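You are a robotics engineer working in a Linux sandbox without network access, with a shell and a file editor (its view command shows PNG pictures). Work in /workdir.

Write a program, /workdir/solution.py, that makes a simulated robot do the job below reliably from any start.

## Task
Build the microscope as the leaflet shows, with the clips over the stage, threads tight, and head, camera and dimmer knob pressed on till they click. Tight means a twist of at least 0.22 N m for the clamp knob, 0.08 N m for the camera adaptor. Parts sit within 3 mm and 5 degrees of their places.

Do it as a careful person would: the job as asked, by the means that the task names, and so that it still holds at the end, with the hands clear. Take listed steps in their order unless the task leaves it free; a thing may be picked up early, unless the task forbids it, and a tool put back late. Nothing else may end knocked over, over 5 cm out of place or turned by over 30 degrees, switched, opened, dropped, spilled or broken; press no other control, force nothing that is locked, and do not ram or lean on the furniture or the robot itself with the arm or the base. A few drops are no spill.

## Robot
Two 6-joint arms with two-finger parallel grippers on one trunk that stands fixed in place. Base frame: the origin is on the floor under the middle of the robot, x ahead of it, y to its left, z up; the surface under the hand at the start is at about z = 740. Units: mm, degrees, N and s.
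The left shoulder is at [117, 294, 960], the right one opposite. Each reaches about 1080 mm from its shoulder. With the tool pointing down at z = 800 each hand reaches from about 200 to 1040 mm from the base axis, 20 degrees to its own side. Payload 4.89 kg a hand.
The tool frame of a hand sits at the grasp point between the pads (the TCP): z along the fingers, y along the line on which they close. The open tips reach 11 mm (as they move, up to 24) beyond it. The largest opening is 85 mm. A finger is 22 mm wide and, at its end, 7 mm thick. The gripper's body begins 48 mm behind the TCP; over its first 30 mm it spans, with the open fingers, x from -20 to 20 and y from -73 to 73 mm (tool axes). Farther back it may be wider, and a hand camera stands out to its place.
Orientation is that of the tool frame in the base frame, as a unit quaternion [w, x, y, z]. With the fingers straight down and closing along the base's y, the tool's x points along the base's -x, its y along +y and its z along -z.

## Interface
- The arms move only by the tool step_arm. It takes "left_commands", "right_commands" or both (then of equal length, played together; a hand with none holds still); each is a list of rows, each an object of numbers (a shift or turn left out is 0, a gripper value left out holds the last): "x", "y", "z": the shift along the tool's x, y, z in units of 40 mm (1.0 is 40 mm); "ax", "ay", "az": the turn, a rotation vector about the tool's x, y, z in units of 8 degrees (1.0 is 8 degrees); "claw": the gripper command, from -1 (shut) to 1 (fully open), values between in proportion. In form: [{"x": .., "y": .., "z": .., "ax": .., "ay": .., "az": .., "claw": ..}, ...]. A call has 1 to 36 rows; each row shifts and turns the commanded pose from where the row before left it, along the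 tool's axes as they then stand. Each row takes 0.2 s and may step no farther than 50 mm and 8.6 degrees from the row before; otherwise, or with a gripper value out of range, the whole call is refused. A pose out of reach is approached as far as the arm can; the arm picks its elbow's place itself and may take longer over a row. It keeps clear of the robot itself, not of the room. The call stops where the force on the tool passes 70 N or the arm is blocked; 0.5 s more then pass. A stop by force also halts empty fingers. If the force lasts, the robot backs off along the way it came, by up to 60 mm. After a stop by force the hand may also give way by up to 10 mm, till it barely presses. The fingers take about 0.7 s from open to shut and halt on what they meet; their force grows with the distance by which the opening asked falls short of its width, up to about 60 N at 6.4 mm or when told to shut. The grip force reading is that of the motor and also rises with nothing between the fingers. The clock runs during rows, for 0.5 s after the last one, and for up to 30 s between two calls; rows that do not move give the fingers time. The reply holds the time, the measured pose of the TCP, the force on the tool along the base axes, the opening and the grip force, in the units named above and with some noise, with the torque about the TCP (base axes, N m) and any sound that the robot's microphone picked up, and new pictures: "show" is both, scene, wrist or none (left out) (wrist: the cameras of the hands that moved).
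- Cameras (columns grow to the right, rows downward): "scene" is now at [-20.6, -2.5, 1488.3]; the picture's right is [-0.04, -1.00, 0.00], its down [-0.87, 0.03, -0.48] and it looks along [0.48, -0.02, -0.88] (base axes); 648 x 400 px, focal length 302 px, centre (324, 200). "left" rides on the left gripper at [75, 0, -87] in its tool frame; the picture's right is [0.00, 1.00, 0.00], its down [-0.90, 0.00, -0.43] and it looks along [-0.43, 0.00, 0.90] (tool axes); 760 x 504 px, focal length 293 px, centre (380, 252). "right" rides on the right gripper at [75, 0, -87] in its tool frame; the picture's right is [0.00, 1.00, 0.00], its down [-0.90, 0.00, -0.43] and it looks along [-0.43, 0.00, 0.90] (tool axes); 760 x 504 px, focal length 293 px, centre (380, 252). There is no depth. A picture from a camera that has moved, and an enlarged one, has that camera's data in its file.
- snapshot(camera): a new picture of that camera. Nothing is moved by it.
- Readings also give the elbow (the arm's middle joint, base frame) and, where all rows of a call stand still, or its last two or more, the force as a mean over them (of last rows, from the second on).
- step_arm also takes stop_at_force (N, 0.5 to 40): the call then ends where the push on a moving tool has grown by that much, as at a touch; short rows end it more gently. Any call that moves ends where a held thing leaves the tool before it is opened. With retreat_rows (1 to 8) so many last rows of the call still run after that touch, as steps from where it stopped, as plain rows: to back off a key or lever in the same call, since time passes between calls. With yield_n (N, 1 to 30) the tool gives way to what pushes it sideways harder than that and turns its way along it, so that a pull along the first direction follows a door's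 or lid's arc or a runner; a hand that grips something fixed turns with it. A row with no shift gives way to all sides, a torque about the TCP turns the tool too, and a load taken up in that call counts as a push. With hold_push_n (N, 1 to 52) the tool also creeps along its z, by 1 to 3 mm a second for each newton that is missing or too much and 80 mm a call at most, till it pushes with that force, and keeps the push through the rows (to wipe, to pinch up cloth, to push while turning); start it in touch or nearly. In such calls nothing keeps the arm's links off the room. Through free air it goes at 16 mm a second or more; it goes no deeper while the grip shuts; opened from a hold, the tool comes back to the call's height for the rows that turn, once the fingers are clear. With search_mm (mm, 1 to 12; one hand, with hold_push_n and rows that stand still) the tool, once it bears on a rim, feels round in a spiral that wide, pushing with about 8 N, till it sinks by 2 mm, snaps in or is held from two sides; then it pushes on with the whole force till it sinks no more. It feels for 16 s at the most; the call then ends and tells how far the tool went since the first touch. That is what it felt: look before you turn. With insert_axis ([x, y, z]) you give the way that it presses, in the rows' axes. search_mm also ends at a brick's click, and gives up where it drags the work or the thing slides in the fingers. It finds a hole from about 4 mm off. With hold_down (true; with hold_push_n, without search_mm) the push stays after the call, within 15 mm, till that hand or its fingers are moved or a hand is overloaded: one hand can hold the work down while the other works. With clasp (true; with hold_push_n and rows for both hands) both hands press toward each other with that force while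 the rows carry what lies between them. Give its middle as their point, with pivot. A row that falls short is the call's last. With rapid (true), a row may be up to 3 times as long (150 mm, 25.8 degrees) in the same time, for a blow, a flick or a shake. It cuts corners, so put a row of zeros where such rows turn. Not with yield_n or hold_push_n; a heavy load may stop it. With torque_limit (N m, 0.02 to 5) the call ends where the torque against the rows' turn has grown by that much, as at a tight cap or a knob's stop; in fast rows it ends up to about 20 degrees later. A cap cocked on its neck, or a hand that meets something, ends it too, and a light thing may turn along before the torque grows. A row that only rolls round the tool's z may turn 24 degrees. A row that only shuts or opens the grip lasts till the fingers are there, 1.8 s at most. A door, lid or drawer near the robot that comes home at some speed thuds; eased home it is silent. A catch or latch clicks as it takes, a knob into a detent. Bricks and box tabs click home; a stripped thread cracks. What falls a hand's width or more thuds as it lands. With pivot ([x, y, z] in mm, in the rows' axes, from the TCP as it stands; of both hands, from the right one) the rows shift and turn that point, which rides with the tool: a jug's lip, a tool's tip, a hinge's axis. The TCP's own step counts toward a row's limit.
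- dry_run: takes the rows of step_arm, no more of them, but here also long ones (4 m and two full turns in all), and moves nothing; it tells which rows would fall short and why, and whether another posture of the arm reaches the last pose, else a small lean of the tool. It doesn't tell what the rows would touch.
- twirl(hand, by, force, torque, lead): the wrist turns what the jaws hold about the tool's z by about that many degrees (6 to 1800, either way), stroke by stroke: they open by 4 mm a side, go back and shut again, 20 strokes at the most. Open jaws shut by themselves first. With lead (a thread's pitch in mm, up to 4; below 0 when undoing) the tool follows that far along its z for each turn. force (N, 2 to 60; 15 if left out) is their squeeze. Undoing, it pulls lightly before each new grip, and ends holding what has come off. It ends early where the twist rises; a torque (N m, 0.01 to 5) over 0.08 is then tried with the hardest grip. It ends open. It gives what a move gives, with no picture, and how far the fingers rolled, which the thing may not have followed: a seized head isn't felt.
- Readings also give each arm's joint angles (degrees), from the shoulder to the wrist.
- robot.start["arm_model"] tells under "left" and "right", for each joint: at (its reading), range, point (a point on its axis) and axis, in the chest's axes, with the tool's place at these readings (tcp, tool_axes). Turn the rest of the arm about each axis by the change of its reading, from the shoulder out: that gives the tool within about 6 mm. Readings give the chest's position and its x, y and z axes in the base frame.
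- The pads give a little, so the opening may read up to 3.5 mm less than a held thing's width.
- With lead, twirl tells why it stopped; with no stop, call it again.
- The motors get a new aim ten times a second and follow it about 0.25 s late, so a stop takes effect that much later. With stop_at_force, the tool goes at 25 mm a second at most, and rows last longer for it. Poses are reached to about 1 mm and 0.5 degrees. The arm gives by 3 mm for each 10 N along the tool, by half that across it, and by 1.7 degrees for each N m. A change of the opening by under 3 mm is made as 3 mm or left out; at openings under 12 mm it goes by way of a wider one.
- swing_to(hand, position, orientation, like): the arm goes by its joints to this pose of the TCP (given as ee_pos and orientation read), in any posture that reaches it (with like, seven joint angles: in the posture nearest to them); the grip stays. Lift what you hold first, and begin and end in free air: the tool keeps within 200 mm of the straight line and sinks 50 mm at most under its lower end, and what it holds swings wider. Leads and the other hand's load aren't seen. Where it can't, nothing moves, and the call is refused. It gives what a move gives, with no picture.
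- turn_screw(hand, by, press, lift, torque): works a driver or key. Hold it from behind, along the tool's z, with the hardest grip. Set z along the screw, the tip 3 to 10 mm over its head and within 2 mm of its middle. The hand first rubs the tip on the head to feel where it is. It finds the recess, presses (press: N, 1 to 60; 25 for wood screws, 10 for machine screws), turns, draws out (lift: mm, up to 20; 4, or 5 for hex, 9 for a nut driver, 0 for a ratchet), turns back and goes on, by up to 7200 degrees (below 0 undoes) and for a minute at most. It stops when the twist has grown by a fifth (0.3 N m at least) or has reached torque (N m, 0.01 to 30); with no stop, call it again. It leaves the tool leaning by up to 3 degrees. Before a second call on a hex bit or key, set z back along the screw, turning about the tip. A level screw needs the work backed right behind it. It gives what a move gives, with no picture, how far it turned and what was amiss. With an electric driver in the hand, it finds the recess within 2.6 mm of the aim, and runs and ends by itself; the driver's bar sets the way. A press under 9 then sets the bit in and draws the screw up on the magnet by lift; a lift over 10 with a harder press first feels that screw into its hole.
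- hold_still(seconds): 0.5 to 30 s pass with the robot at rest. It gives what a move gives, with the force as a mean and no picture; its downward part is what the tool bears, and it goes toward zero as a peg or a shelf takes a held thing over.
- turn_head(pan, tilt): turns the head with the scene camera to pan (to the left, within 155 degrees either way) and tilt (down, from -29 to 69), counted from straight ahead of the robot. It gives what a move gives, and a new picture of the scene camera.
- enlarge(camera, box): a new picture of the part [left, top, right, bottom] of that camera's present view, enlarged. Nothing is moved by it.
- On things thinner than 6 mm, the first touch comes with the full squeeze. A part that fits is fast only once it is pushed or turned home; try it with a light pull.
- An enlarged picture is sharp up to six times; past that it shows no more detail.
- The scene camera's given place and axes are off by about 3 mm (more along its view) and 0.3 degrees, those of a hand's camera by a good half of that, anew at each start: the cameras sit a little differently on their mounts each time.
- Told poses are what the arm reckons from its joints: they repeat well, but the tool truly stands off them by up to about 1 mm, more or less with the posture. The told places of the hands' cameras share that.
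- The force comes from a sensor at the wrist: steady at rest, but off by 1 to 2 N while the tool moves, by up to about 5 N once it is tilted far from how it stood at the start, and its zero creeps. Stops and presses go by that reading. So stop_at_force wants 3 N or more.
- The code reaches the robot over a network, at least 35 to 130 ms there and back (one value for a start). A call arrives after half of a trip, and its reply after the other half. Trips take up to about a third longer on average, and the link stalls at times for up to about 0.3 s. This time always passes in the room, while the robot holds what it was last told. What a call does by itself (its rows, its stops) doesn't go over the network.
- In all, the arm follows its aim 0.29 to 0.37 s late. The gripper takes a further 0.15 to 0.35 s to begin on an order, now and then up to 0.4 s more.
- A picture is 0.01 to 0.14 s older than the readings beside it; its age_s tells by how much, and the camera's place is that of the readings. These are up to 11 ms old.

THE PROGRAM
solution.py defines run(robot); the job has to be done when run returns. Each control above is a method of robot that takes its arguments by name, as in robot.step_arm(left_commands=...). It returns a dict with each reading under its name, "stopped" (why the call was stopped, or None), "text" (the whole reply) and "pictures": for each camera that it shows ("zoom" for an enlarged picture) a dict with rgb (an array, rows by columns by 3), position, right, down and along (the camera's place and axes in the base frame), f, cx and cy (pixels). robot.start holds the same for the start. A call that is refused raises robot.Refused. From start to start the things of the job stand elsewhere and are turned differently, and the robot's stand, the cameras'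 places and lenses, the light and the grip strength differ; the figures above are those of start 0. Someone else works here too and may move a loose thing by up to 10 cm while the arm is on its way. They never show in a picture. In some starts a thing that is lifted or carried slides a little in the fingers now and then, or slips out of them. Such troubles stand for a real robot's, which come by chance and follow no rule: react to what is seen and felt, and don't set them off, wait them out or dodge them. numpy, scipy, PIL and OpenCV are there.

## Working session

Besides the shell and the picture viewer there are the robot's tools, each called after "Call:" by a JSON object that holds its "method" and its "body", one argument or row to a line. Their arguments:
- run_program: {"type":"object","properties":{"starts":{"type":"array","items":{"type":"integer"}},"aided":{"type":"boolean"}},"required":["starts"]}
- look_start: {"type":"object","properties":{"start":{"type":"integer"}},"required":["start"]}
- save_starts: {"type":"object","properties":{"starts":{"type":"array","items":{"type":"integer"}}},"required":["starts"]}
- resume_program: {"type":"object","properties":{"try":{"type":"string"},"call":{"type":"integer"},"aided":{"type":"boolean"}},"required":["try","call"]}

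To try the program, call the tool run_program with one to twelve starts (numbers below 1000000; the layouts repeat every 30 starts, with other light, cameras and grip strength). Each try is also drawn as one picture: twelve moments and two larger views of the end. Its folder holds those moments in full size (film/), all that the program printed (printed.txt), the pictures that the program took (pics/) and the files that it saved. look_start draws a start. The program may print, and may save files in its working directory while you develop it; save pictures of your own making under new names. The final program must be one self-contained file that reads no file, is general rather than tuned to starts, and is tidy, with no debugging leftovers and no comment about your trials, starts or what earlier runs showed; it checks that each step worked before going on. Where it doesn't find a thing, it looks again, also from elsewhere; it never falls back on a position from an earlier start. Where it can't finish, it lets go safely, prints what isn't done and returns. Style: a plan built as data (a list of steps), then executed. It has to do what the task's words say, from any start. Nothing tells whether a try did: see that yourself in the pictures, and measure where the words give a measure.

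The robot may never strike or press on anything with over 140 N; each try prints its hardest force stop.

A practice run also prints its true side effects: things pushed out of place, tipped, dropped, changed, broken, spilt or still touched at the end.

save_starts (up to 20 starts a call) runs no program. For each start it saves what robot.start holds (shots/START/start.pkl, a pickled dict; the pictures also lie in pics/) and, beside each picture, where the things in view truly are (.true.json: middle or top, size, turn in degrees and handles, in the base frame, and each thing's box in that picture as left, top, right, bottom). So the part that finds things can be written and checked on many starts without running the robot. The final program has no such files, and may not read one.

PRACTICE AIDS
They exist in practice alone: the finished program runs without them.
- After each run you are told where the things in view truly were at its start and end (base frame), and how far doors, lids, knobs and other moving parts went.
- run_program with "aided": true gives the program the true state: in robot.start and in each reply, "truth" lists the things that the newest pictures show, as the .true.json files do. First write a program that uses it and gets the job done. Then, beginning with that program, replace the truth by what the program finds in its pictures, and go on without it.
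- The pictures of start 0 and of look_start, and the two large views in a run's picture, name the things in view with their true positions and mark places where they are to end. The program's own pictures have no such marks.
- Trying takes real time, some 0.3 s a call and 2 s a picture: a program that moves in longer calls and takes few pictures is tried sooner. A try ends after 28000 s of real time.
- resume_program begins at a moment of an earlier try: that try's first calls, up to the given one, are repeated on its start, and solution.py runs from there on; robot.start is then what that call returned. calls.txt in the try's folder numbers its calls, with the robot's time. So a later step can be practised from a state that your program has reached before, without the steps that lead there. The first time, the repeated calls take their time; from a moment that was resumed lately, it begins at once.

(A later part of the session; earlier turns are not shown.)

```bash
cd /workdir; cat src/i_grasp.py src/j_plan.py src/k_job.py
```

```text
# ---------------------------------------------------------------------------
# Choosing how to take a part, so that it can also be put where it belongs
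# ---------------------------------------------------------------------------

ALL_ROUND = tuple(range(0, 180, 15))


@dataclass(eq=False)
class Hold:
    """Two opposite lines on a part that the pads may close on; they run along the z of the frame at."""
    width: float
    low: float
    high: float
    across: tuple = ALL_ROUND       # headings of the closing line
    at: np.ndarray = field(default_factory=shift)
    soft: bool = False              # it gives in the grip, so it is taken gently and in the middle of the pads
    cost: float = 0.0

    @property
    def closed(self):
        return self.width - (6.0 if self.soft else 8.0)

    def fits(self, opening):
        """Whether the fingers have stopped where this hold would stop them."""
        return max(self.width - (7.5 if self.soft else 4.0), 0.5) < opening < self.width + 2.0

    def opened(self, more):
        return float(np.clip(self.width + more, 12, WIDEST))


HOLDS = {
    "dimmer knob": [Hold(20, 0.5, 14.3)],
    "stage plate": [Hold(56, 1, 11.3)],
    "stage clip": [Hold(14.4, 26.3, 35.3), Hold(14, 14.5, 22.5, cost=1),
                   Hold(1.2, -4.3, 4.3, (90,), shift(28, 0, 23.7) @ SIDEWAYS, cost=2)],
    "long spacer": [Hold(34, 4, 38, (0, 90))],
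    "ring light": [Hold(22, 1, 11, (90,), shift(52)), Hold(34, 2, 26, (90,), shift(COLUMN), cost=4)],
    "short spacer": [Hold(34, 2, 14, (0, 90))],
    "focus arm": [Hold(28, 2, 18, (90,), shift(52)), Hold(54.4, 2.5, 17.5, (90,), cost=3)],
    "column washer": [Hold(31.8, 0.6, 7.4)],
    "clamp knob": [Hold(33.7, 2, 19.4)],
    "zoom body": [Hold(54, 45.5, 70.5, (0,))],
    "head": [Hold(40, 12, 38, (90,), shift(20)), Hold(74.5, 12, 38, (0,), shift(3.4), cost=1)],
    "camera adaptor": [Hold(28, 2, 23.5)],
    "camera": [Hold(36, 6, 34.6)],
    "eye tube": [Hold(28, 17, 37.4)],
    "eyepiece": [Hold(26, 16, 36)],
    "eye cup": [Hold(35, 8.1, 17.4, soft=True)],
}
STEEPEST = 62.0         # the most that the fingers may slant from straight down
BACK = 45.0             # how far behind its grasp the hand waits
WIDE, NARROW = 14, 6    # by how much the fingers open beyond a part's width


@cache
def bites(hold, slant):
    """Tool poses at one slant, the closing line along y, at which the pads cover enough of the hold; their costs."""
    reach = tip_reach(hold.width)
    aside = np.arange(-9, 12.1, 1.5) * np.sign(slant) if slant % 180 else [0.0]
    tips = np.array([(x, 0, z) for x in aside for z in np.arange(hold.low - 12, hold.high + 9, 1.0 + abs(slant) / 90)])
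    poses = np.array([pointing(0, slant, tip) @ shift(z=-reach) for tip in tips])
    on_pad = apply(np.linalg.inv(poses), np.linspace(hold.low, hold.high, 40)[:, None] * Z) - (0, 0, reach)
    depth = np.minimum.reduce([11 - np.abs(on_pad[..., 0]), -on_pad[..., 2], 36 + on_pad[..., 2]])
    covered = np.clip(depth / 2.5, 0, 1).mean(1) * (hold.high - hold.low)
    off_centre = np.abs(on_pad[..., 0].mean(1)) * (0.5 if hold.soft else 0.02)
    costs = hold.cost + 36 / np.clip(covered, 0.1, 16) + 0.03 * covered + off_centre
    return poses[covered > 3], costs[covered > 3]


def finger_ends(opening):
    return np.array([(x, side * (opening / 2 + y), tip_reach(opening) - back) for side in (1, -1) for y in (0, 6.4)
                     for x, back in ((-11, 2), (-8, 0), (0, 0), (8, 0), (11, 2))])


def slant_of(poses):
    return np.degrees(np.arccos(np.clip(-poses[..., 2, 2], -1, 1)))


def slant_cost(slant):
    return slant / 25 + (slant / 45) ** 2


def nearness(room, least, worth, far=12.0):
    return np.where(room < least, np.inf, worth / np.clip(room, 0.5, far) - worth / far)


@dataclass
class Move:
    """How an arm is to take a part (grasp: the tool in the part's frame) and where it is to put it."""
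    arm: Arm
    hold: Hold
    grasp: np.ndarray
    opening: float
    start: np.ndarray
    goal: np.ndarray
    cost: float


class Planner:
    """Finds the cheapest way to take a part from one of some starts and put it at one of some goals."""

    def __init__(self, bench, part, starts, goals, rise, steepest=STEEPEST):
        self.arms, self.shape, self.rise, self.steepest = bench.arms, part.shape, rise, min(steepest + 3, STEEPEST)
        self.starts, self.goals, self.mishaps = np.asarray(starts), np.asarray(goals), bench.mishaps
        others = bench.others(part)
        self.floor = [body for body in others if body.shape.materials[0] in (MAT, TABLE)]
        self.things = [*without(others, self.floor), *bench.stand]

    def _ways(self, hold, slant):
        """The sides from which a hold may be taken at this slant, and the least that each costs."""
        level = heading(self.starts[0, 2, :3]) * (hold.across == ALL_ROUND)     # one closing line is to be level
        ways = np.array([hold.at @ turn(Z, level + across + side) for across in hold.across for side in (-90, 90)])
        at_start, at_goal = (slant_of(T @ ways @ pointing(0, slant)) for T in (self.starts[0], self.goals[0]))
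        fine = (at_start <= STEEPEST) & (at_goal <= self.steepest)
        return ways[fine], (slant_cost(at_start) + slant_cost(at_goal))[fine]

    def _grasps(self, hold, slant, ways):
        """For each way, the two best bites going by the fingers alone."""
        poses, costs = bites(hold, slant)
        grasps = ways[:, None] @ poses
        costs = np.tile(costs, (len(ways), 1))
        ends = apply(grasps.reshape(-1, 4, 4), finger_ends(hold.opened(NARROW)))
        for places in (self.starts, self.goals):
            room = np.max([clearance(apply(T, ends), 0.0, self.floor + self.things, 12.0)
                           for T in places[::1 + len(places) // 5]], 0)
            costs += nearness(room, 0.7, 4.0).reshape(costs.shape)
        live = np.isfinite(costs)
        if live.any():
            room = clearance_at(np.linalg.inv(grasps[live]), self.shape.skin, 0.0, hand_parts(hold.width + 8)[:2], 4.0)
            costs[live] += nearness(room, 0.7, 3.0, 3.5)
        rows, best = np.arange(len(ways))[:, None], np.argsort(costs, axis=1)[:, :2]
        live = np.isfinite(costs[rows, best])
        return grasps[rows, best][live], bites(hold, slant)[1][best][live]

    def _hand_costs(self, stops, opening):
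        """What the nearness of things costs at each row of stops (the first is the deepest)."""
        costs = np.zeros(len(stops[0]))
        for poses, bodies, least, worth in [(stops[0], self.floor, 0.7, 4.0), (stops[0], self.things, 1.0, 5.0),
                                            *((poses, self.things, 1.0, 2.0) for poses in stops[1:])]:
            live = np.flatnonzero(np.isfinite(costs))
            if len(live):
                costs[live] += nearness(hand_room(poses[live], opening, bodies, far=12.0), least, worth)
        return costs

    def _arm_costs(self, arm, stops, costs):
        costs = costs + slant_cost(slant_of(stops[0])) + 0.002 * np.maximum(-arm.sign * stops[0][:, 1, 3] + 100, 0)
        for T in (T for unlucky, T in self.mishaps if unlucky is arm):
            costs += 3.0 * (np.linalg.norm(stops[0][:, :3] - T[:3], axis=1) < (0.4, 0.4, 0.4, 25)).all(1)
        for poses in (stops[0], stops[-1], stops[0] @ shift(z=-BACK - 15)):
            live = np.flatnonzero(np.isfinite(costs))
            if len(live):
                costs[live] += nearness(arm.elbow_room(poses[live], self.things + self.floor, alone=True), 4, 6.0, 35)
        return costs

    def _end(self, places, grasps, openings, rise):
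        """Costs (arm, place, grasp) of having the hand there, and the opening that suits each."""
        poses = (places[:, None] @ grasps).reshape(-1, 4, 4)
        _, firsts, copies = np.unique(poses.reshape(-1, 16).round(3) + 0.0, axis=0, return_index=True, return_inverse=True)
        poses, copies = poses[firsts], copies.reshape(len(places), -1)
        stops = [poses, poses @ shift(z=-18), poses @ shift(z=-BACK), shift(z=rise / 2) @ poses, shift(z=rise) @ poses]
        choices = np.array([self._hand_costs(stops, opening) + k for k, opening in enumerate(openings)])
        costs = np.array([self._arm_costs(arm, stops, choices.min(0)) for arm in self.arms])
        return costs[:, copies], np.array(openings)[choices.argmin(0)][copies]

    def _try(self, hold, slant, ways):
        grasps, own = self._grasps(hold, slant, ways)
        if not len(grasps):
            return None
        room = clearance_at(np.linalg.inv(grasps), self.shape.skin, 0.0, hand_parts(hold.width + 8), 4.0)
        own = own + nearness(room, 0.7, 3.0, 3.5)
        picks, openings = self._end(self.starts, grasps, [hold.opened(WIDE), hold.opened(NARROW)], 30)
        live = np.flatnonzero(np.isfinite(picks.min((0, 1)) + own))
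        if not len(live):
            return None
        grasps, picks, openings = grasps[live], picks[..., live] + own[live], openings[:, live]
        puts = self._end(self.goals, grasps, [hold.opened(NARROW)], self.rise)[0]
        totals = picks.min(1)[:, None] + puts
        for k, arm in enumerate(self.arms):
            totals[k] += 0.3 * arm.parked + 0.3 * np.linalg.norm(
                (self.goals[:, None] @ grasps)[..., :2, 0]
                - (self.starts[picks[k].argmin(0)] @ grasps)[:, :2, 0], axis=-1)
        k, goal, grasp = np.unravel_index(np.argmin(totals), totals.shape)
        start = picks[k, :, grasp].argmin()
        return Move(self.arms[k], hold, grasps[grasp], openings[start, grasp], self.starts[start], self.goals[goal],
                    totals[k, goal, grasp])

    def best(self):
        """The best Move, or None."""
        options = []
        for hold, slant in itertools.product(HOLDS[self.shape.name], range(-165, 181, 15)):
            ways, costs = self._ways(hold, slant)
            if len(ways) and len(bites(hold, slant)[1]):
                options.append((costs.min() + bites(hold, slant)[1].min(), hold, slant, ways))
        best = None
        for bound, *option in sorted(options, key=lambda option: option[0]):
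            if best is not None and bound > best.cost - 0.7:
                break
            move = self._try(*option)
            if move is not None and move.cost < (math.inf if best is None else best.cost):
                best = move
        return best


# ---------------------------------------------------------------------------
# The plan: the leaflet's steps, in its order
# ---------------------------------------------------------------------------

@dataclass(eq=False)
class Step:
    name: str
    onto: str               # the earlier step whose part takes this one
    seat: np.ndarray        # its pose in the finished microscope
    depth: float            # how far it goes on or in after the first touch
    part: str = ""
    axis: float = 0.0       # where along the part's x it is joined
    press: float = 0.0      # the height on it of the face that is pressed to send it home
    clicks: bool = False    # it clicks as it gets there
    torque: float = 0.0     # it has to be screwed this tight, N m
    swivels: bool = False   # it may go in any way round and be turned there
    slant: float = 50.0     # how far from upright the fingers may hold it

    def __post_init__(self):
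        self.shape = KIT[self.part or self.name]


def make_plan():
    head = DECK + 126
    sides = tuple(zip(("left", "right"), CLIP_HOLES, TUBE_HOLES))
    return [
        Step("dimmer knob", "base", shift(*DIMMER_PIN, DECK), 10, press=15, clicks=True, slant=0),
        Step("stage plate", "base", shift(z=DECK - 3), 3, slant=30),
        *(Step(f"{side} stage clip", "base", shift(*hole, DECK - 14) @ turn(Z, heading(hole) + 180), 14,
               "stage clip", swivels=True, slant=60) for side, hole, _ in sides),
        Step("long spacer", "base", shift(COLUMN, 0, DECK), 120, slant=60),
        Step("ring light", "base", shift(z=DECK + 40), 80, axis=COLUMN),
        Step("short spacer", "base", shift(COLUMN, 0, DECK + 68), 52),
        Step("focus arm", "base", shift(z=DECK + 84), 36, axis=COLUMN),
        Step("column washer", "base", shift(COLUMN, 0, DECK + 120), 20, slant=30),
        Step("clamp knob", "base", shift(COLUMN, 0, DECK + 128), 12, torque=0.22, slant=0),
        Step("zoom body", "focus arm", shift(z=DECK + 62), 30, slant=30),
        Step("head", "zoom body", shift(z=head), 10, press=40, clicks=True, slant=0),
        Step("camera adaptor", "head", shift(PHOTO_PORT, 0, head + 40), 8.5, torque=0.08, slant=0),
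        Step("camera", "camera adaptor", shift(PHOTO_PORT, 0, head + 64), 10, press=36.1, clicks=True,
             slant=0),
        *(Step(f"{side} eye tube", "head", shift(*hole, head + 24), 16, "eye tube", slant=20)
          for side, _, hole in sides),
        *(Step(f"{side} eyepiece", f"{side} eye tube", shift(*hole, head + 47), 15, "eyepiece", slant=20)
          for side, _, hole in sides),
        *(Step(f"{side} eye cup", f"{side} eyepiece", shift(*hole, head + 75.4), 8.7, "eye cup", press=18, slant=20)
          for side, _, hole in sides),
    ]


PLAN = make_plan()


# ---------------------------------------------------------------------------
# Deciding on the next move
# ---------------------------------------------------------------------------

SEATS = {"base": np.eye(4), **{step.name: step.seat for step in PLAN}}
AWKWARD = 20.0      # the cost of a Move beyond which a detour is looked for
HOVER = 22.0        # how far above its first touch a part is looked at


class Scheme(Bench):
    def seat(self, step):
        """Where the step's part belongs, going by the part that takes it."""
        return upright(self.built[step.onto].T @ inverse(SEATS[step.onto]) @ step.seat)

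    def mouth(self, step):
        """Where the step's part first meets the part that takes it."""
        return apply(self.seat(step), (step.axis, 0, step.depth))

    def free_spots(self, part):
        """Three places on the mat that have room round them and are easy to reach."""
        steps = np.arange(-255, 256, 15.0)
        points = apply(self.furniture[0].T, [(x, y, 10) for x in steps[2:-2] for y in steps])
        things = [body for body in self.others(part) if body.shape.materials[0] not in (MAT, TABLE)]
        room = np.minimum(clearance(points[:, None] + 12 * Z, 0.0, things, 90.0) - part.shape.radius,
                          clearance(points[:, None] + 120 * Z, 0.0, things, 190.0) - 100)
        handy = (560, np.clip(part.middle[1], -150, 150), TABLE_TOP)
        worth = room - 200 * (room < 15) - 0.15 * np.linalg.norm(points - handy, axis=1)
        spots = []
        for _ in range(3):
            spots.append(points[np.argmax(worth)])
            worth[np.linalg.norm(points - spots[-1], axis=1) < 100] -= 999
        return spots

    def stations(self, part, tilt, spots, height=0.0):
        """Poses with a given tilt in which the part may be put down, to be taken anew."""
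        tilt = moved(tilt, -apply(tilt, part.shape.middle))
        tilt = moved(tilt, (height - apply(tilt, part.shape.corners)[:, 2].min()) * Z)
        return np.array([shift(*spot) @ turn(Z, yaw) @ tilt for spot in spots for yaw in range(0, 360, 30)])

    def _advance(self, step, part, starts, spots):
        """The best Move from one of the starts to the seat, or else to an upright stand on the mat."""
        seat, rise = self.seat(step), step.depth + HOVER
        choices = [(0.0, step.shape.copies(seat), rise, step.slant)]
        if step.swivels and abs(starts[0][2, 2]) < 0.99:
            choices.append((3.0, [seat @ turn(Z, yaw) for yaw in range(0, 360, 15)], rise, step.slant))
        if step.shape.stands and starts[0][2, 2] < 0.99:
            choices.append((4.0, self.stations(part, np.eye(4), spots), HOVER, STEEPEST))
        best = None
        for extra, *goals in choices:
            if best is None or best.cost > 8 + extra:
                move = Planner(self, part, starts, *goals).best()
                if move is not None and move.cost + extra < (math.inf if best is None else best.cost):
                    best, move.cost = move, move.cost + extra
        return best

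    def _relay(self, step, part, spots, rest, limit):
        """A Move that lays the part down so that it goes on from there for less than limit, or None."""
        stations = self.stations(part, rest, spots)
        left = np.arange(len(stations))
        tilted = angle(rest[2, :3], part.T[2, :3])
        ways_down = [(rest, 0.0), (rest, 3.0)] + [(part.T, 1.0), (part.T, 6.0)] * (3 < tilted < 45)
        for _ in range(4):
            onward = self._advance(step, part, stations[left], spots)
            if onward is None or onward.cost > limit:
                return None
            k = np.argmin([sum(gap(T, onward.start)) for T in stations])
            for tilt, height in ways_down:
                move = Planner(self, part, [part.T], self.stations(part, tilt, spots, height)[k:k + 1], HOVER).best()
                if move is not None:
                    return move
            left = [i for i in left if gap(stations[i], onward.start)[1] > 40]
        return None

    def plan_move(self, step, part):
        """The next Move that brings a part toward its seat; it may first have to be laid down more handily."""
        spots = self.free_spots(part)
        direct = self._advance(step, part, [part.T], spots)
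        if direct is not None and direct.cost < AWKWARD:
            return direct
        for rest in part.shape.rests_near(part.T):
            move = self._relay(step, part, spots, rest, math.inf if direct is None else direct.cost - 4) or direct
            if move is not None:
                return move
        raise Trouble(f"there is no room to take the {part.shape.name}")
```

```bash
cd /workdir; cat src/g_motion.py
```

```text
# ---------------------------------------------------------------------------
# Moving the arms
# ---------------------------------------------------------------------------

ROW_SHIFT, ROW_TURN, MOST_ROWS = 47.0, 8.2, 36
SAFE_HEIGHT = 860.0     # above any loose part, wherever it has been moved


class Trouble(Exception):
    """Something did not go as planned; the message says what."""


class Dropped(Trouble):
    """The hand has lost what it held."""


class Hindered(Trouble):
    """The fingers have met something that wasn't known to be there."""


class Displaced(Trouble):
    """The microscope doesn't show where it stood."""


def pointing(yaw, lean=0.0, position=(0, 0, 0)):
    """A tool pose with the fingers down, leaning toward where its camera looks."""
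    return frame(-Z, bearing(yaw + 90), position) @ turn(Y, -lean)


def line(A, B):
    return lambda fractions: between(A, B, fractions)


def row_lengths(poses):
    """The steps between poses, in rows at full speed."""
    shifts = np.linalg.norm(np.diff(poses[:, :3, 3], axis=0), axis=1)
    turns = np.linalg.norm(rotvec(poses[:-1, :3, :3].transpose(0, 2, 1) @ poses[1:, :3, :3]), axis=1)
    return np.maximum(shifts / ROW_SHIFT, turns / ROW_TURN) + 1e-6


def sampled(leg):
    """Fractions along a leg of a way, close enough together to check it."""
    return np.linspace(0, 1, 3 + math.ceil(4 * row_lengths(leg(np.linspace(0, 1, 9))).sum()))


def paced(leg, fractions, room):
    """The poses of a leg's rows: slow near things and at both ends."""
    lengths = row_lengths(leg(fractions))
    gone = np.cumsum(lengths) - lengths / 2
    speed = np.clip(ndimage.minimum_filter1d(room, 7)[1:] / 35, 0.25, 1.0)
    speed = np.minimum(speed, 0.3 + 0.6 * np.minimum(gone, lengths.sum() - gone))
    time = np.concatenate([[0], np.cumsum(lengths / speed)])
    return list(leg(np.interp(np.linspace(0, time[-1], math.ceil(time[-1]) + 1)[1:], time, fractions)))


def hand_room(poses, opening, bodies, load=None, far=35.0):
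    """How far the gripper and its load are from the bodies at each pose."""
    points, radii = hand_skin(round(opening))
    if load is not None:
        points, radii = np.concatenate([points, load.skin]), np.concatenate([radii, np.zeros(len(load.shape.skin))])
    return clearance_at(poses, points, radii, bodies, far)


class Arm:
    def __init__(self, rig, side, chain):
        self.rig, self.side, self.chain = rig, side, chain
        self.sign = 1 if side == "left" else -1
        self.aim = self.tool
        self.parking = pointing(0, 0, (340, 300 * self.sign, 1300))
        self.load = None        # the held part and its pose in the tool's frame
        picture = rig.state["pictures"][side]
        self.camera = Camera(side, picture, inverse(self.tool))

    def read(self, key):
        return np.array(self.rig.state[f"{self.side}_{key}"], float)

    @property
    def tool(self):
        return pose(Rotation.from_quat(np.roll(self.read("orientation"), -1)).as_matrix(), self.read("ee_pos"))

    @property
    def opening(self):
        return float(np.clip(self.read("opening"), 0, WIDEST))

    @property
    def other(self):
        return next(arm for arm in self.rig.arms if arm is not self)

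    @property
    def parked(self):
        return gap(self.aim, self.parking)[0] < 5

    @property
    def held(self):
        return Body(self.load.shape, self.tool @ self.load.T)

    def bodies(self, at=None):
        """Its links and fingers, as they are or with the tool at a pose."""
        if at is not None:
            return self.chain.bodies(self.joints(at[None])[0]) + hand_parts(self.opening, at)
        return self.chain.bodies(self.read("joint angles")[self.chain.moving]) + hand_parts(self.opening, self.tool)

    def joints(self, poses):
        return self.chain.solve(poses)[0]

    def elbow_room(self, poses, bodies, far=35.0, alone=False):
        """How far the arm is from the things, the other arm and itself at each pose; -99 where out of reach."""
        q, reached = self.chain.solve(poses)
        room = np.full(len(poses), -99.0)
        if reached.any():
            poses, balls = poses[reached], self.chain.balls(q[reached])
            other, moving = self.other.bodies(self.other.parking if alone else None), self.chain.ball_joints > 0
            room[reached] = np.minimum.reduce([
                clearance(balls[:, moving], self.chain.ball_radii[moving] + 10, [*bodies, *other, *self.rig.stand], far),
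                clearance(apply(poses, HAND_BALLS[:, :3]), HAND_BALLS[:, 3] + 10, other, far),
                self.chain.self_clearance(balls, poses) - 15])
        return room

    def room(self, poses, opening=None):
        """How far hand, arm and load are from everything else at each pose."""
        room = self.elbow_room(poses, self.rig.bodies)
        some = room > -99
        if some.any():
            room[some] = np.minimum(room[some], hand_room(
                poses[some], self.opening if opening is None else opening, [*self.rig.bodies, *self.rig.stand], self.load))
        return room

    def play(self, poses, opening=None, wait=0, **options):
        """Send the tool through poses, one a row; then wait so many rows."""
        rows = []
        for T in poses:
            step = inverse(self.aim) @ T
            rows.append(dict(zip(("x", "y", "z", "ax", "ay", "az"),
                                 map(float, [*step[:3, 3] / 40, *rotvec(step) / 8]))))
            self.aim = T
        rows += [{} for _ in range(wait)]
        if opening is not None:
            rows[0]["claw"] = float(np.clip(2 * opening / WIDEST - 1, -1, 1))
        held = self.opening
        for first in range(0, len(rows), MOST_ROWS):
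            reply = self.rig.call("step_arm", **{f"{self.side}_commands": rows[first:first + MOST_ROWS]}, **options)
            if reply["stopped"]:
                break
        off, askew = gap(self.tool, self.aim)
        if reply["stopped"] or "hold_push_n" in options or off > 1.5 or askew > 1:
            self.aim = self.tool if askew > 1 else pose(self.aim[:3, :3], self.tool[:3, 3])
        if self.load is not None and opening is None and (
                self.opening < max(held - 2.5, 0.4) or "left the tool" in str(reply["stopped"])):
            raise Dropped(f"the {self.load.shape.name} slipped out of the {self.side} hand")
        return reply

    def slide(self, goal, speed=50.0, **options):
        """Go straight to a pose at so many mm a second."""
        shifts, turns = gap(self.aim, goal)
        count = max(1, math.ceil(max(shifts / min(0.2 * speed, ROW_SHIFT), turns / min(0.1 * speed, ROW_TURN))))
        return self.play(between(self.aim, goal, np.arange(1, count + 1) / count), **options)

    def ease(self, goal, speed=25.0, **options):
        """Slide on to a pose, making up for what the tool now lags behind its aim."""
        return self.slide(self.aim @ inverse(self.tool) @ goal, speed, **options)

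    def grip(self, opening):
        if self.play([], opening, wait=3)["stopped"] and abs(self.opening - opening) > 3.5:
            self.play([], opening, wait=3)
        return self.opening

    def _swing(self, A, B):
        q = self.joints(np.array([A, B]))
        return lambda fractions: self.chain.forward(q[0] + np.asarray(fractions)[:, None] * (q[1] - q[0]))

    def _detours(self, start, goal):
        """Stops to try on the way: none, then ever higher above both ends, then to any side as well."""
        low = self.load is not None or np.linalg.norm(start[:2, 3] - goal[:2, 3]) < 60
        if low or min(start[2, 3], goal[2, 3]) > SAFE_HEIGHT:
            yield start, goal
        top = max(start[2, 3], goal[2, 3], 0 if low else SAFE_HEIGHT)
        for rise in (0, 25, 60, 110, 170, 240, 320):
            yield tuple(moved(T, (top + rise - T[2, 3]) * Z) for T in (start, goal))
        for _ in range(25):
            A, B = (self._way_out(T) for T in (start, goal))
            via = between(start, goal, [RNG.uniform()])[0]
            yield A, pointing(heading(-via[:3, 0]), 0, (*via[:2, 3] + RNG.normal(0, 100, 2), top + RNG.uniform(0, 200))), B

    def _way_out(self, T):
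        """A pose some way off T, up or back and to any side, that has room on the straight way there."""
        ways = RNG.uniform(30, 150) * unit(Z - RNG.integers(3, size=(4, 1)) * T[:3, 2] + RNG.normal(0, 0.8, (4, 3)))
        room = self.room(np.array([moved(T, share * way) for way in ways for share in (0.3, 0.6, 1.0)]))
        return moved(T, ways[room.reshape(4, 3).min(1).argmax()])

    def route(self, goal, opening=None, margins=(18, 9, 3)):
        """The rows' poses of a clear way to goal, or None. Near its ends it may pass as close as they are."""
        ends = np.array([self.aim, goal])
        opening = max(self.opening, opening or 0.0)
        room_at_ends = self.room(ends, opening)
        if room_at_ends[1] < 0:
            return None
        for margin, stops in ((margin, stops) for margin in margins for stops in self._detours(*ends)):
            legs = [(line(ends[0], stops[0]), 0.05), *((self._swing(*pair), 0.25) for pair in zip(stops, stops[1:])),
                    (line(stops[-1], goal), 0.05)]
            rows = {}
            for k in sorted(range(len(legs)), key=lambda k: -legs[k][1]):
                leg, widening = legs[k]
                fractions = sampled(leg)
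                poses = leg(fractions)
                room = self.room(poses, opening)
                away = np.linalg.norm(poses[:, None, :3, 3] - ends[:, :3, 3], axis=2) + 60 * np.linalg.norm(
                    poses[:, None, :3, :3] - ends[:, :3, :3], axis=(2, 3))
                needed = (np.minimum(0.7 * room_at_ends, room_at_ends - 1) + widening * away).min(1)
                if (room < np.minimum(margin, needed)).any():
                    break
                rows[k] = paced(leg, fractions, room) if max(gap(poses[0], poses[-1])) > 0.05 else []
            else:
                return [T for k in sorted(rows) for T in rows[k]] or [goal]
        return None

    def follow(self, rows, opening=None):
        """Go along a route; False if there is none."""
        if rows is None:
            return False
        reply = self.play(rows, opening)
        if reply["stopped"] or gap(self.tool, rows[-1])[0] > 10:
            raise Trouble(f"the {self.side} hand was held up on its way")
        if gap(self.tool, rows[-1])[0] > 2:
            self.ease(rows[-1])
        return True

    def travel(self, goal, opening=None):
        """Go to a pose by a clear way; the other hand parks if it is in the way."""
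        other = self.other
        if self.follow(self.route(goal, opening, (18,)), opening):
            return
        if not other.parked and other.load is None:
            other.follow(other.route(other.parking))
        if not self.follow(self.route(goal, opening), opening):
            raise Trouble(f"there is no clear way for the {self.side} hand")

    def park(self):
        if not self.parked:
            self.travel(self.parking)

    def facing(self, point, yaw, lean, distance, row=0.36):
        """The tool pose at which the camera has the point so far off, and so far down its picture."""
        T = pointing(yaw, lean)
        lens = T @ self.camera.seat
        ray = lens[:3, :3] @ unit([0, (row - 0.5) * self.camera.size[1], self.camera.f])
        return moved(T, point - distance * ray - lens[:3, 3])

    def faces(self, point):
        """Whether the point lies in its camera's picture."""
        seen = apply(inverse(self.tool @ self.camera.seat), point)
        return bool((self.camera.f * np.abs(seen[:2]) < seen[2] * self.camera.size / 2).all())

    def look(self, point, span):
        return self.rig.picture(self.camera, self.tool, point, span)


class Rig:
    """The robot with its arms and cameras; bodies are the things that it keeps clear of."""
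    bodies = ()

    def __init__(self, robot):
        self.robot, self.state, self.sounds = robot, dict(robot.start), ""
        chest = pose(np.array(self.state["chest axes"]).T, self.state["chest position"])
        self.stand = [Body(STAND, chest)]
        self.arms = [Arm(self, side, Chain(self.state["arm_model"][side], chest)) for side in ("left", "right")]
        self.head = Camera("scene", self.state["pictures"]["scene"], np.eye(4))

    def call(self, control, **arguments):
        try:
            reply = getattr(self.robot, control)(**arguments)
        except self.robot.Refused as refusal:
            raise Trouble(f"the robot refused: {refusal}") from refusal
        self.state.update(reply)
        self.sounds += str(reply.get("heard") or "")
        return reply

    def face(self, point):
        """Turn the head to a point, and give the picture."""
        way = point - self.head.seat[:3, 3]
        picture = self.call("turn_head", pan=heading(way), tilt=min(angle(way, Z) - 90, 68.0))["pictures"]["scene"]
        self.head.seat = camera_pose(picture)
        return View(picture, self.head, self.screens())

    def screens(self):
        return [body for arm in self.arms for body in arm.bodies()]

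    def picture(self, camera, carrier, point, span):
        """An enlarged picture, span mm high, round a point."""
        seen = apply(inverse(carrier @ camera.seat), point)
        size = camera.size
        half = size * np.clip(camera.f * span / max(seen[2], 1) / size[1], 1 / 6, 1) / 2
        middle = np.clip(size / 2 + camera.f * seen[:2] / max(seen[2], 1), half, size - half)
        box = [float(v) for v in (*(middle - half), *(middle + half))]
        return View(self.call("enlarge", camera=camera.name, box=box)["pictures"]["zoom"], camera, self.screens())
```

```bash
cd /workdir; export OMP_NUM_THREADS=1; cat src/b_shape.py | sed -n 150,339p; cat src/c_kit.py
```

```text
class Shape:
    """Solids that make one rigid thing, with samples of its surface and its edges.

    symmetry is the turn about z that leaves it as it was: 0 for a round thing.
    tips tells whether it may be found lying or leaning, flips whether it is the same upside down.
    """

    def __init__(self, name, solids, symmetry=360, spacing=2.0, tips=True, flips=False):
        self.name, self.symmetry, self.spacing, self.tips, self.flips = name, symmetry, spacing, tips, flips
        self.solids = sorted(solids, key=lambda solid: solid.cut)
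        meshes = [solid.mesh(spacing) for solid in self.solids]
        self.hulls = [(solid, edges[0][ConvexHull(edges[0], qhull_options="QJ").vertices])
                      for solid, (_, edges) in zip(self.solids, meshes) if not solid.cut]
        faces, edges = ([np.concatenate(column) for column in zip(*rows)] for rows in zip(*meshes))
        keep = self._exposed(faces[0], faces[1]) & (faces[2] > 1e-3)
        self.points, self.normals, self.areas, self.materials = (a[keep] for a in faces)
        keep = self._exposed(edges[0], unit(edges[2] + edges[3])) & (np.abs(edges[1]).sum(1) > 0.05)
        self.edges, self.ways, self.before, self.after, self.creases = (a[keep] for a in edges)
        self.low, self.high = self.edges.min(0), self.edges.max(0)
        self.middle = (self.low + self.high) / 2
        self.radius = float(np.linalg.norm(self.edges - self.middle, axis=1).max())
        self.corners = self.edges[ConvexHull(self.edges).vertices]
        skin = np.concatenate([self.edges[self.creases], self.edges, self.points])
        self.skin = skin[thin_out(skin, max(4.0, 1.3 * spacing))]
        feet = np.concatenate([self.corners, self.edges[self.creases]])
        self.feet = feet[thin_out(feet, 2 + self.radius / 6)].astype(np.float32)

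    def _exposed(self, points, normals):
        depth = 0.1 + 2 * max(solid.step for solid in self.solids)
        return (np.abs(self.distance(points)) < depth) & (self.distance(points + 3 * depth * normals) > 0)

    def distance(self, points):
        """Signed distance from the surface, in the shape's own frame."""
        points = np.asarray(points, np.float32)
        d = self.solids[0].distance(points)
        for solid in self.solids[1:]:
            d = np.maximum(d, -solid.distance(points)) if solid.cut else np.minimum(d, solid.distance(points))
        return d

    @cached_property
    def walls(self):
        """For each solid, the planes of its hull."""
        return [ConvexHull(hull, qhull_options="QJ").equations for _, hull in self.hulls]

    @cached_property
    def balance(self):
        """Its centre of mass."""
        points = np.random.default_rng(0).uniform(self.low, self.high, (30000, 3))
        return points[self.distance(points) < 0].mean(0) * ((1, 0, 1) if self.symmetry == 360 else (0, 0, 1))

    @cached_property
    def rests(self):
        """Turns in which the shape comes to lie when it is dropped on a level surface."""
        rng, corners = np.random.default_rng(0), (self.corners - self.balance).astype(np.float32)
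        downs = unit(rng.normal(size=(100, 3)))
        for wobble in np.geomspace(0.25, 0.004, 30):
            tries = unit(downs[:, None] + wobble * rng.normal(size=(100, 8, 3)) * (np.arange(8) > 0)[:, None])
            downs = tries[np.arange(100), (tries.astype(np.float32) @ corners.T).max(2).argmin(1)]
        return np.array([align(down, -Z) for down in downs])

    @property
    def stands(self):
        """Whether it can be stood upright on a level surface."""
        sole = self.corners[self.corners[:, 2] < self.low[2] + 0.3, :2] - self.balance[:2]
        return bool(ConvexHull(sole).equations[:, 2].max() < -4)

    def rests_near(self, T):
        """The few different rests that are the least tilted from T, each turned as T is."""
        rests = np.concatenate([np.eye(4)[None][:self.stands], self.rests])
        ups = rests[:, 2, :3]
        if self.symmetry == 0:
            ups = np.outer(np.hypot(ups[:, 0], ups[:, 1]), bearing(heading(T[2, :3]))) + ups * Z
        chosen = []
        for up in ups[np.argsort(-ups @ T[2, :3])]:
            if ((ups @ up > 0.995).sum() >= 5 or up[2] == 1) and all(angle(up, other) > 40 for other in chosen):
                chosen.append(up)
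        return [align(T[:3, :3] @ up, Z) @ pose(T[:3, :3]) for up in chosen[:3]]

    def copies(self, T, step=15):
        """The poses that can't be told from T."""
        return np.array([T @ turn(Z, spin) for spin in range(0, 360, self.symmetry or step)])

    def apart(self, A, B):
        """Distance and angle between two of its poses."""
        distance = float(np.linalg.norm(apply(A, self.middle) - apply(B, self.middle)))
        if self.symmetry == 0:
            return distance, angle(A[:3, 2], B[:3, 2])
        return distance, min(gap(A, copy)[1] for copy in self.copies(B))

    def hides(self, points, eye):
        """Which points the shape hides from the eye; both are given in its own frame."""
        toward = unit(eye - points)
        along = np.einsum("ij,ij->i", self.middle - points, toward)
        half = self.radius ** 2 - ((self.middle - points) ** 2).sum(1) + along ** 2
        half = np.sqrt(np.maximum(half, 0))
        at = np.maximum(along - half, 0.2)
        end = np.minimum(along + half, np.linalg.norm(eye - points, axis=1) - LENS_ROOM)
        hidden = np.zeros(len(points), bool)
        live = np.flatnonzero(at < end)
        while len(live):
            steps = at[live, None] + np.arange(6) * (0.25 + 0.06 * np.minimum(at[live, None], 20))
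            d = self.distance(points[live, None] + steps[..., None] * toward[live, None])
            hidden[live] = d.min(1) < -0.02
            at[live] = steps[:, -1] + np.maximum(d[:, -1], 0.4)
            live = live[~hidden[live] & (at[live] < end[live])]
        return hidden

    def outline(self, eye, most, rng, wanted=True):
        """Indices of up to most of the wanted edge samples that show from the eye, evenly spread."""
        toward = unit(eye - self.edges)
        facing = (self.before * toward).sum(1) * (self.after * toward).sum(1)
        length = np.linalg.norm(np.cross(self.ways, toward), axis=1) * (self.creases | (facing < 0)) * wanted
        if not length.any():
            return np.zeros(0, int)
        chosen = np.unique(spread(length, 4 * most, rng))
        lifted = self.edges[chosen] + 0.15 * unit(self.before[chosen] + self.after[chosen])
        chosen = chosen[~self.hides(lifted, eye)]
        return chosen[spread(np.ones(len(chosen)), most, rng)] if len(chosen) > most else chosen


def spread(weights, count, rng):
    """count indices, each as often as its weight asks."""
    total = np.cumsum(weights)
    return np.searchsorted(total, (np.arange(count) + rng.uniform(0.1, 0.9, count)) * total[-1] / count)


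@dataclass(eq=False)
class Body:
    """A shape at a pose."""
    shape: Shape
    T: np.ndarray

    @property
    def middle(self):
        return apply(self.T, self.shape.middle)

    @property
    def skin(self):
        return apply(self.T, self.shape.skin)

    @property
    def bounds(self):
        corners = apply(self.T, self.shape.corners)
        return corners.min(0), corners.max(0)

    def distance(self, points):
        return self.shape.distance(apply(inverse(self.T), points))

    def hides(self, points, eye):
        back = inverse(self.T)
        return self.shape.hides(apply(back, points), apply(back, eye))

    def near(self, other, margin=0.0):
        return np.linalg.norm(self.middle - other.middle) < self.shape.radius + other.shape.radius + margin

    def encloses(self, points):
        """Which points lie in a part or in one of its holes; furniture encloses nothing."""
        local = apply(inverse(self.T), points)
        inside = np.any([(local @ walls[:, :3].T + walls[:, 3]).max(-1) < 0 for walls in self.shape.walls], 0)
        return inside & (self.shape.tips and self.shape.spacing <= 3)

    def overlaps(self, other):
        """Whether the two take the same room."""
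        if max(self.shape.spacing, other.shape.spacing) > 3 or not self.near(other):
            return False
        small, large = sorted((self, other), key=lambda body: body.shape.radius)
        return (large.distance(small.skin) < 0.5).mean() > 0.35


def clearance(points, radii, bodies, far=30.0):
    """For each set of balls (sets x balls x 3), its distance from the bodies, up to far."""
    least = np.full(len(points), far)
    radii = np.broadcast_to(radii, points.shape[1])
    reach = far + radii.max()
    low, high = points.min(1) - reach, points.max(1) + reach
    for body in bodies:
        lowest, highest = body.bounds
        sets = np.flatnonzero(((low < highest) & (high > lowest)).all(1))
        if len(sets):
            off = np.abs(points[sets] - (lowest + highest) / 2) - (highest - lowest) / 2
            i, j = np.nonzero(np.maximum(np.maximum(off[..., 0], off[..., 1]), off[..., 2]) - radii
                              < least[sets, None])
            np.minimum.at(least, sets[i], body.distance(points[sets[i], j]) - radii[j])
    return least


def clearance_at(poses, points, radii, bodies, far):
    """The clearance of one set of balls at each of many poses."""
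    batches = np.array_split(poses.astype(np.float32), 1 + len(poses) * len(points) // 150_000)
    return np.concatenate([clearance(apply(batch, points), radii, bodies, far) for batch in batches if len(batch)])


# ---------------------------------------------------------------------------
# The kit. Each part stands on z = 0 as it does in the finished microscope;
# x runs from the stage to the column, y to the left.
# ---------------------------------------------------------------------------

SIDEWAYS = turn(X, 90)      # takes a solid's z to -y
DECK = 22.0                 # the top of the base plate
COLUMN = 95.0               # from the optical axis to the column
CLIP_HOLES = ((25.0, 50.0), (25.0, -50.0))
DIMMER_PIN = (-55.0, -50.0)
TUBE_HOLES = ((-16.0, 34.0), (-16.0, -34.0))
PHOTO_PORT = 21.7           # from the optical axis to the head's threaded stud


def sleeve(height, material, x=0.0):
    return block((34, 34), 0, height, material, 2.5, 2, shift(x), hole=22.6, chamfer=1.2)


def rack(name, size, height, radius, depth):
    return Shape(name, [block(size, 0, height, GREY, 3, 1),
                        *(bore(radius, height - depth, height, BLACK, shift(0, y), 0.6) for y in (30, -30))],
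                 180, tips=False)


def make_kit():
    shapes = [
        Shape("base", [
            block((210, 150), 0, DECK, WHITE, 6.5, 0, shift(25)),
            block((22, 22), DECK - 1, DECK + 120, STEEL, 1, 1, shift(COLUMN)),
            disc(4, DECK + 119, DECK + 140, STEEL, 0.8, shift(COLUMN)),
            disc(3, DECK - 1, DECK + 10, STEEL, 0.6, shift(*DIMMER_PIN)),
            bore(28.5, DECK - 3, DECK, WHITE),
            *(bore(3.2, DECK - 15, DECK, BLACK, shift(*hole)) for hole in CLIP_HOLES)], spacing=3, tips=False),
        Shape("dimmer knob", [lathe(
            (0, 10, BLACK), (3.1, 10), (3.1, 0), (9.5, 0), (10, 0.5), (10, 14.3), (9.3, 15),
            (8.1, 15, YELLOW), (0, 15))], 0),
        Shape("stage plate", [disc(28, 0, 12, BLACK, 0.7)], 0),
        Shape("stage clip", [
            lathe((0, 0, STEEL), (2.1, 0), (3, 0.9), (3, 14), (6.5, 14), (7, 14.5), (7, 26.2), (7.2, 26.3),
                  (7.2, 35.3), (6.4, 36), (0, 36)),
            block((36, 8.6), 23.1, 24.3, STEEL, at=shift(22))], spacing=1.5),
        Shape("long spacer", [sleeve(40, BLACK)], 90, flips=True),
        Shape("ring light", [
            lathe((18.3, 0, WHITE), (28.7, 0), (28.7, 3.8, BLACK), (28.7, 11.2), (27.9, 12), (19.1, 12),
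                  (18.3, 11.2)),
            block((56, 22), 0, 12, BLACK, 1, 1, shift(52)), sleeve(28, BLACK, COLUMN)]),
        Shape("short spacer", [sleeve(16, BLUE)], 90, flips=True),
        Shape("focus arm", [
            block((54.4, 54.4), 0, 20, WHITE, 5.5, 2.5, hole=40.6, chamfer=1.2),
            block((58, 28), 0, 20, WHITE, 2, 2, shift(52.5)), sleeve(36, WHITE, COLUMN),
            *(disc(12.2, 16, 28, BLACK, 1, shift(COLUMN, 0, 18) @ turn(X, side)) for side in (90, -90))]),
        Shape("column washer", [lathe(
            (5.4, 0, BRASS), (15.3, 0), (15.9, 0.6), (15.9, 7.4), (15.3, 8), (5.4, 8), (4.4, 7), (4.4, 1))],
              0, flips=True),
        Shape("clamp knob", [lathe(
            (0, 15, RED), (4.25, 15), (4.25, 1.2), (5.4, 0), (16.2, 0), (16.85, 0.6), (16.85, 19.4), (16.2, 20),
            (0, 20))], 0),
        Shape("zoom body", [
            disc(17, 0, 12, STEEL, 1), block((40, 40), 11.8, 43, BLACK, 2, 1.5),
            block((54, 54), 42, 74, WHITE, 5, 3.5, hole=30.6, floor=61), disc(13, 60, 61.4, GLASS),
            disc(12.3, 26, 38, ORANGE, 1, shift(0, 0, 58) @ SIDEWAYS)]),
        Shape("head", [
            block((30, 30), 0, 11, STEEL, 2, 1), block((44, 40), 10, 40, WHITE, 4, 2, shift(18.7)),
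            block((36.4, 105), 10, 40, WHITE, 5, 2, shift(-15.8)),
            disc(5.9, 39.5, 48.5, STEEL, 0.8, shift(PHOTO_PORT)),
            *(bore(11.25, 22, 40, WHITE, shift(*hole), 0.8, GLASS) for hole in TUBE_HOLES)]),
        Shape("camera adaptor", [lathe(
            (0, 12, STEEL), (6, 12), (6, 0.8), (6.8, 0), (13.5, 0), (14, 0.5), (14, 23.5), (13.5, 24),
            (8, 24, BLACK), (8, 33), (7, 34), (5, 34, GLASS), (0, 34))], 0),
        Shape("camera", [lathe(
            (0, 12, BLUE), (8.25, 12), (8.25, 0), (17.3, 0), (18, 0.7), (18, 24, BLACK), (18, 29, BLUE),
            (18, 34.6), (16.5, 36.1), (12, 36.1, BLACK), (0, 36.1))], 0),
        Shape("eye tube", [lathe(
            (0, 0, STEEL), (10, 0), (11, 1), (11, 16), (13.3, 16), (14, 16.7), (14, 20, BLACK),
            (14, 29.5, STEEL), (14, 37.4), (13.4, 38), (10.3, 38), (9.3, 37), (9.3, 22.5),
            (8, 22.5, GLASS), (0, 22.5))], 0),
        Shape("eyepiece", [lathe(
            (0, 0, STEEL), (8, 0), (9, 1), (9, 15, BLACK), (12, 15), (13, 16), (13, 19, WHITE),
            (13, 21, BLACK), (13, 36.1), (12, 37.1), (9, 37.1, GLASS), (0, 37.1))], 0),
        Shape("eye cup", [lathe(
            (13.35, 0, GREY), (16.4, 0), (16.4, 8), (17.5, 8.1), (17.5, 17.4), (16.9, 18), (12.5, 18), (10.5, 16),
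            (10.5, 8.7), (13.35, 8.7))], 0),
        rack("clip rack", (26, 90), 16, 3.35, 15),
        rack("tube rack", (35, 101), 6, 11.5, 4),
        rack("eyepiece rack", (31, 101), 6, 9.5, 4),
        Shape("head rack", [block((48, 48), 0, 12, GREY, 3, 1, hole=31, floor=4)], 90, tips=False),
        Shape("scrap tray", [Solid([(-36.5, 0, RED), (7, 0), (7, 20), (4.5, 20), (4.5, 2), (-36.5, 2)], (41.5, 36.5))],
              180, spacing=3, tips=False),
        Shape("mat", [block((550, 630), 0, 10, MAT, 2)], 180, spacing=12),
        Shape("table", [block((830, 1360), -30, 0, TABLE)], spacing=40),
        Shape("unseen parts", [block((830, 1360), 0, 90, OTHER)], spacing=200),
        Shape("wall", [block((2000, 200), -700, 700, OTHER, at=shift(y=100))], spacing=400),
        Shape("leaflet", [block((305, 430), -4, 0, OTHER, at=turn(Y, -58) @ shift(152.5)),
                          block((70, 430), 0, 110, OTHER, at=shift(125)),
                          block((260, 432), 0, 3, OTHER, at=shift(128))], spacing=12),
    ]
    return {shape.name: shape for shape in shapes}


KIT = make_kit()
```

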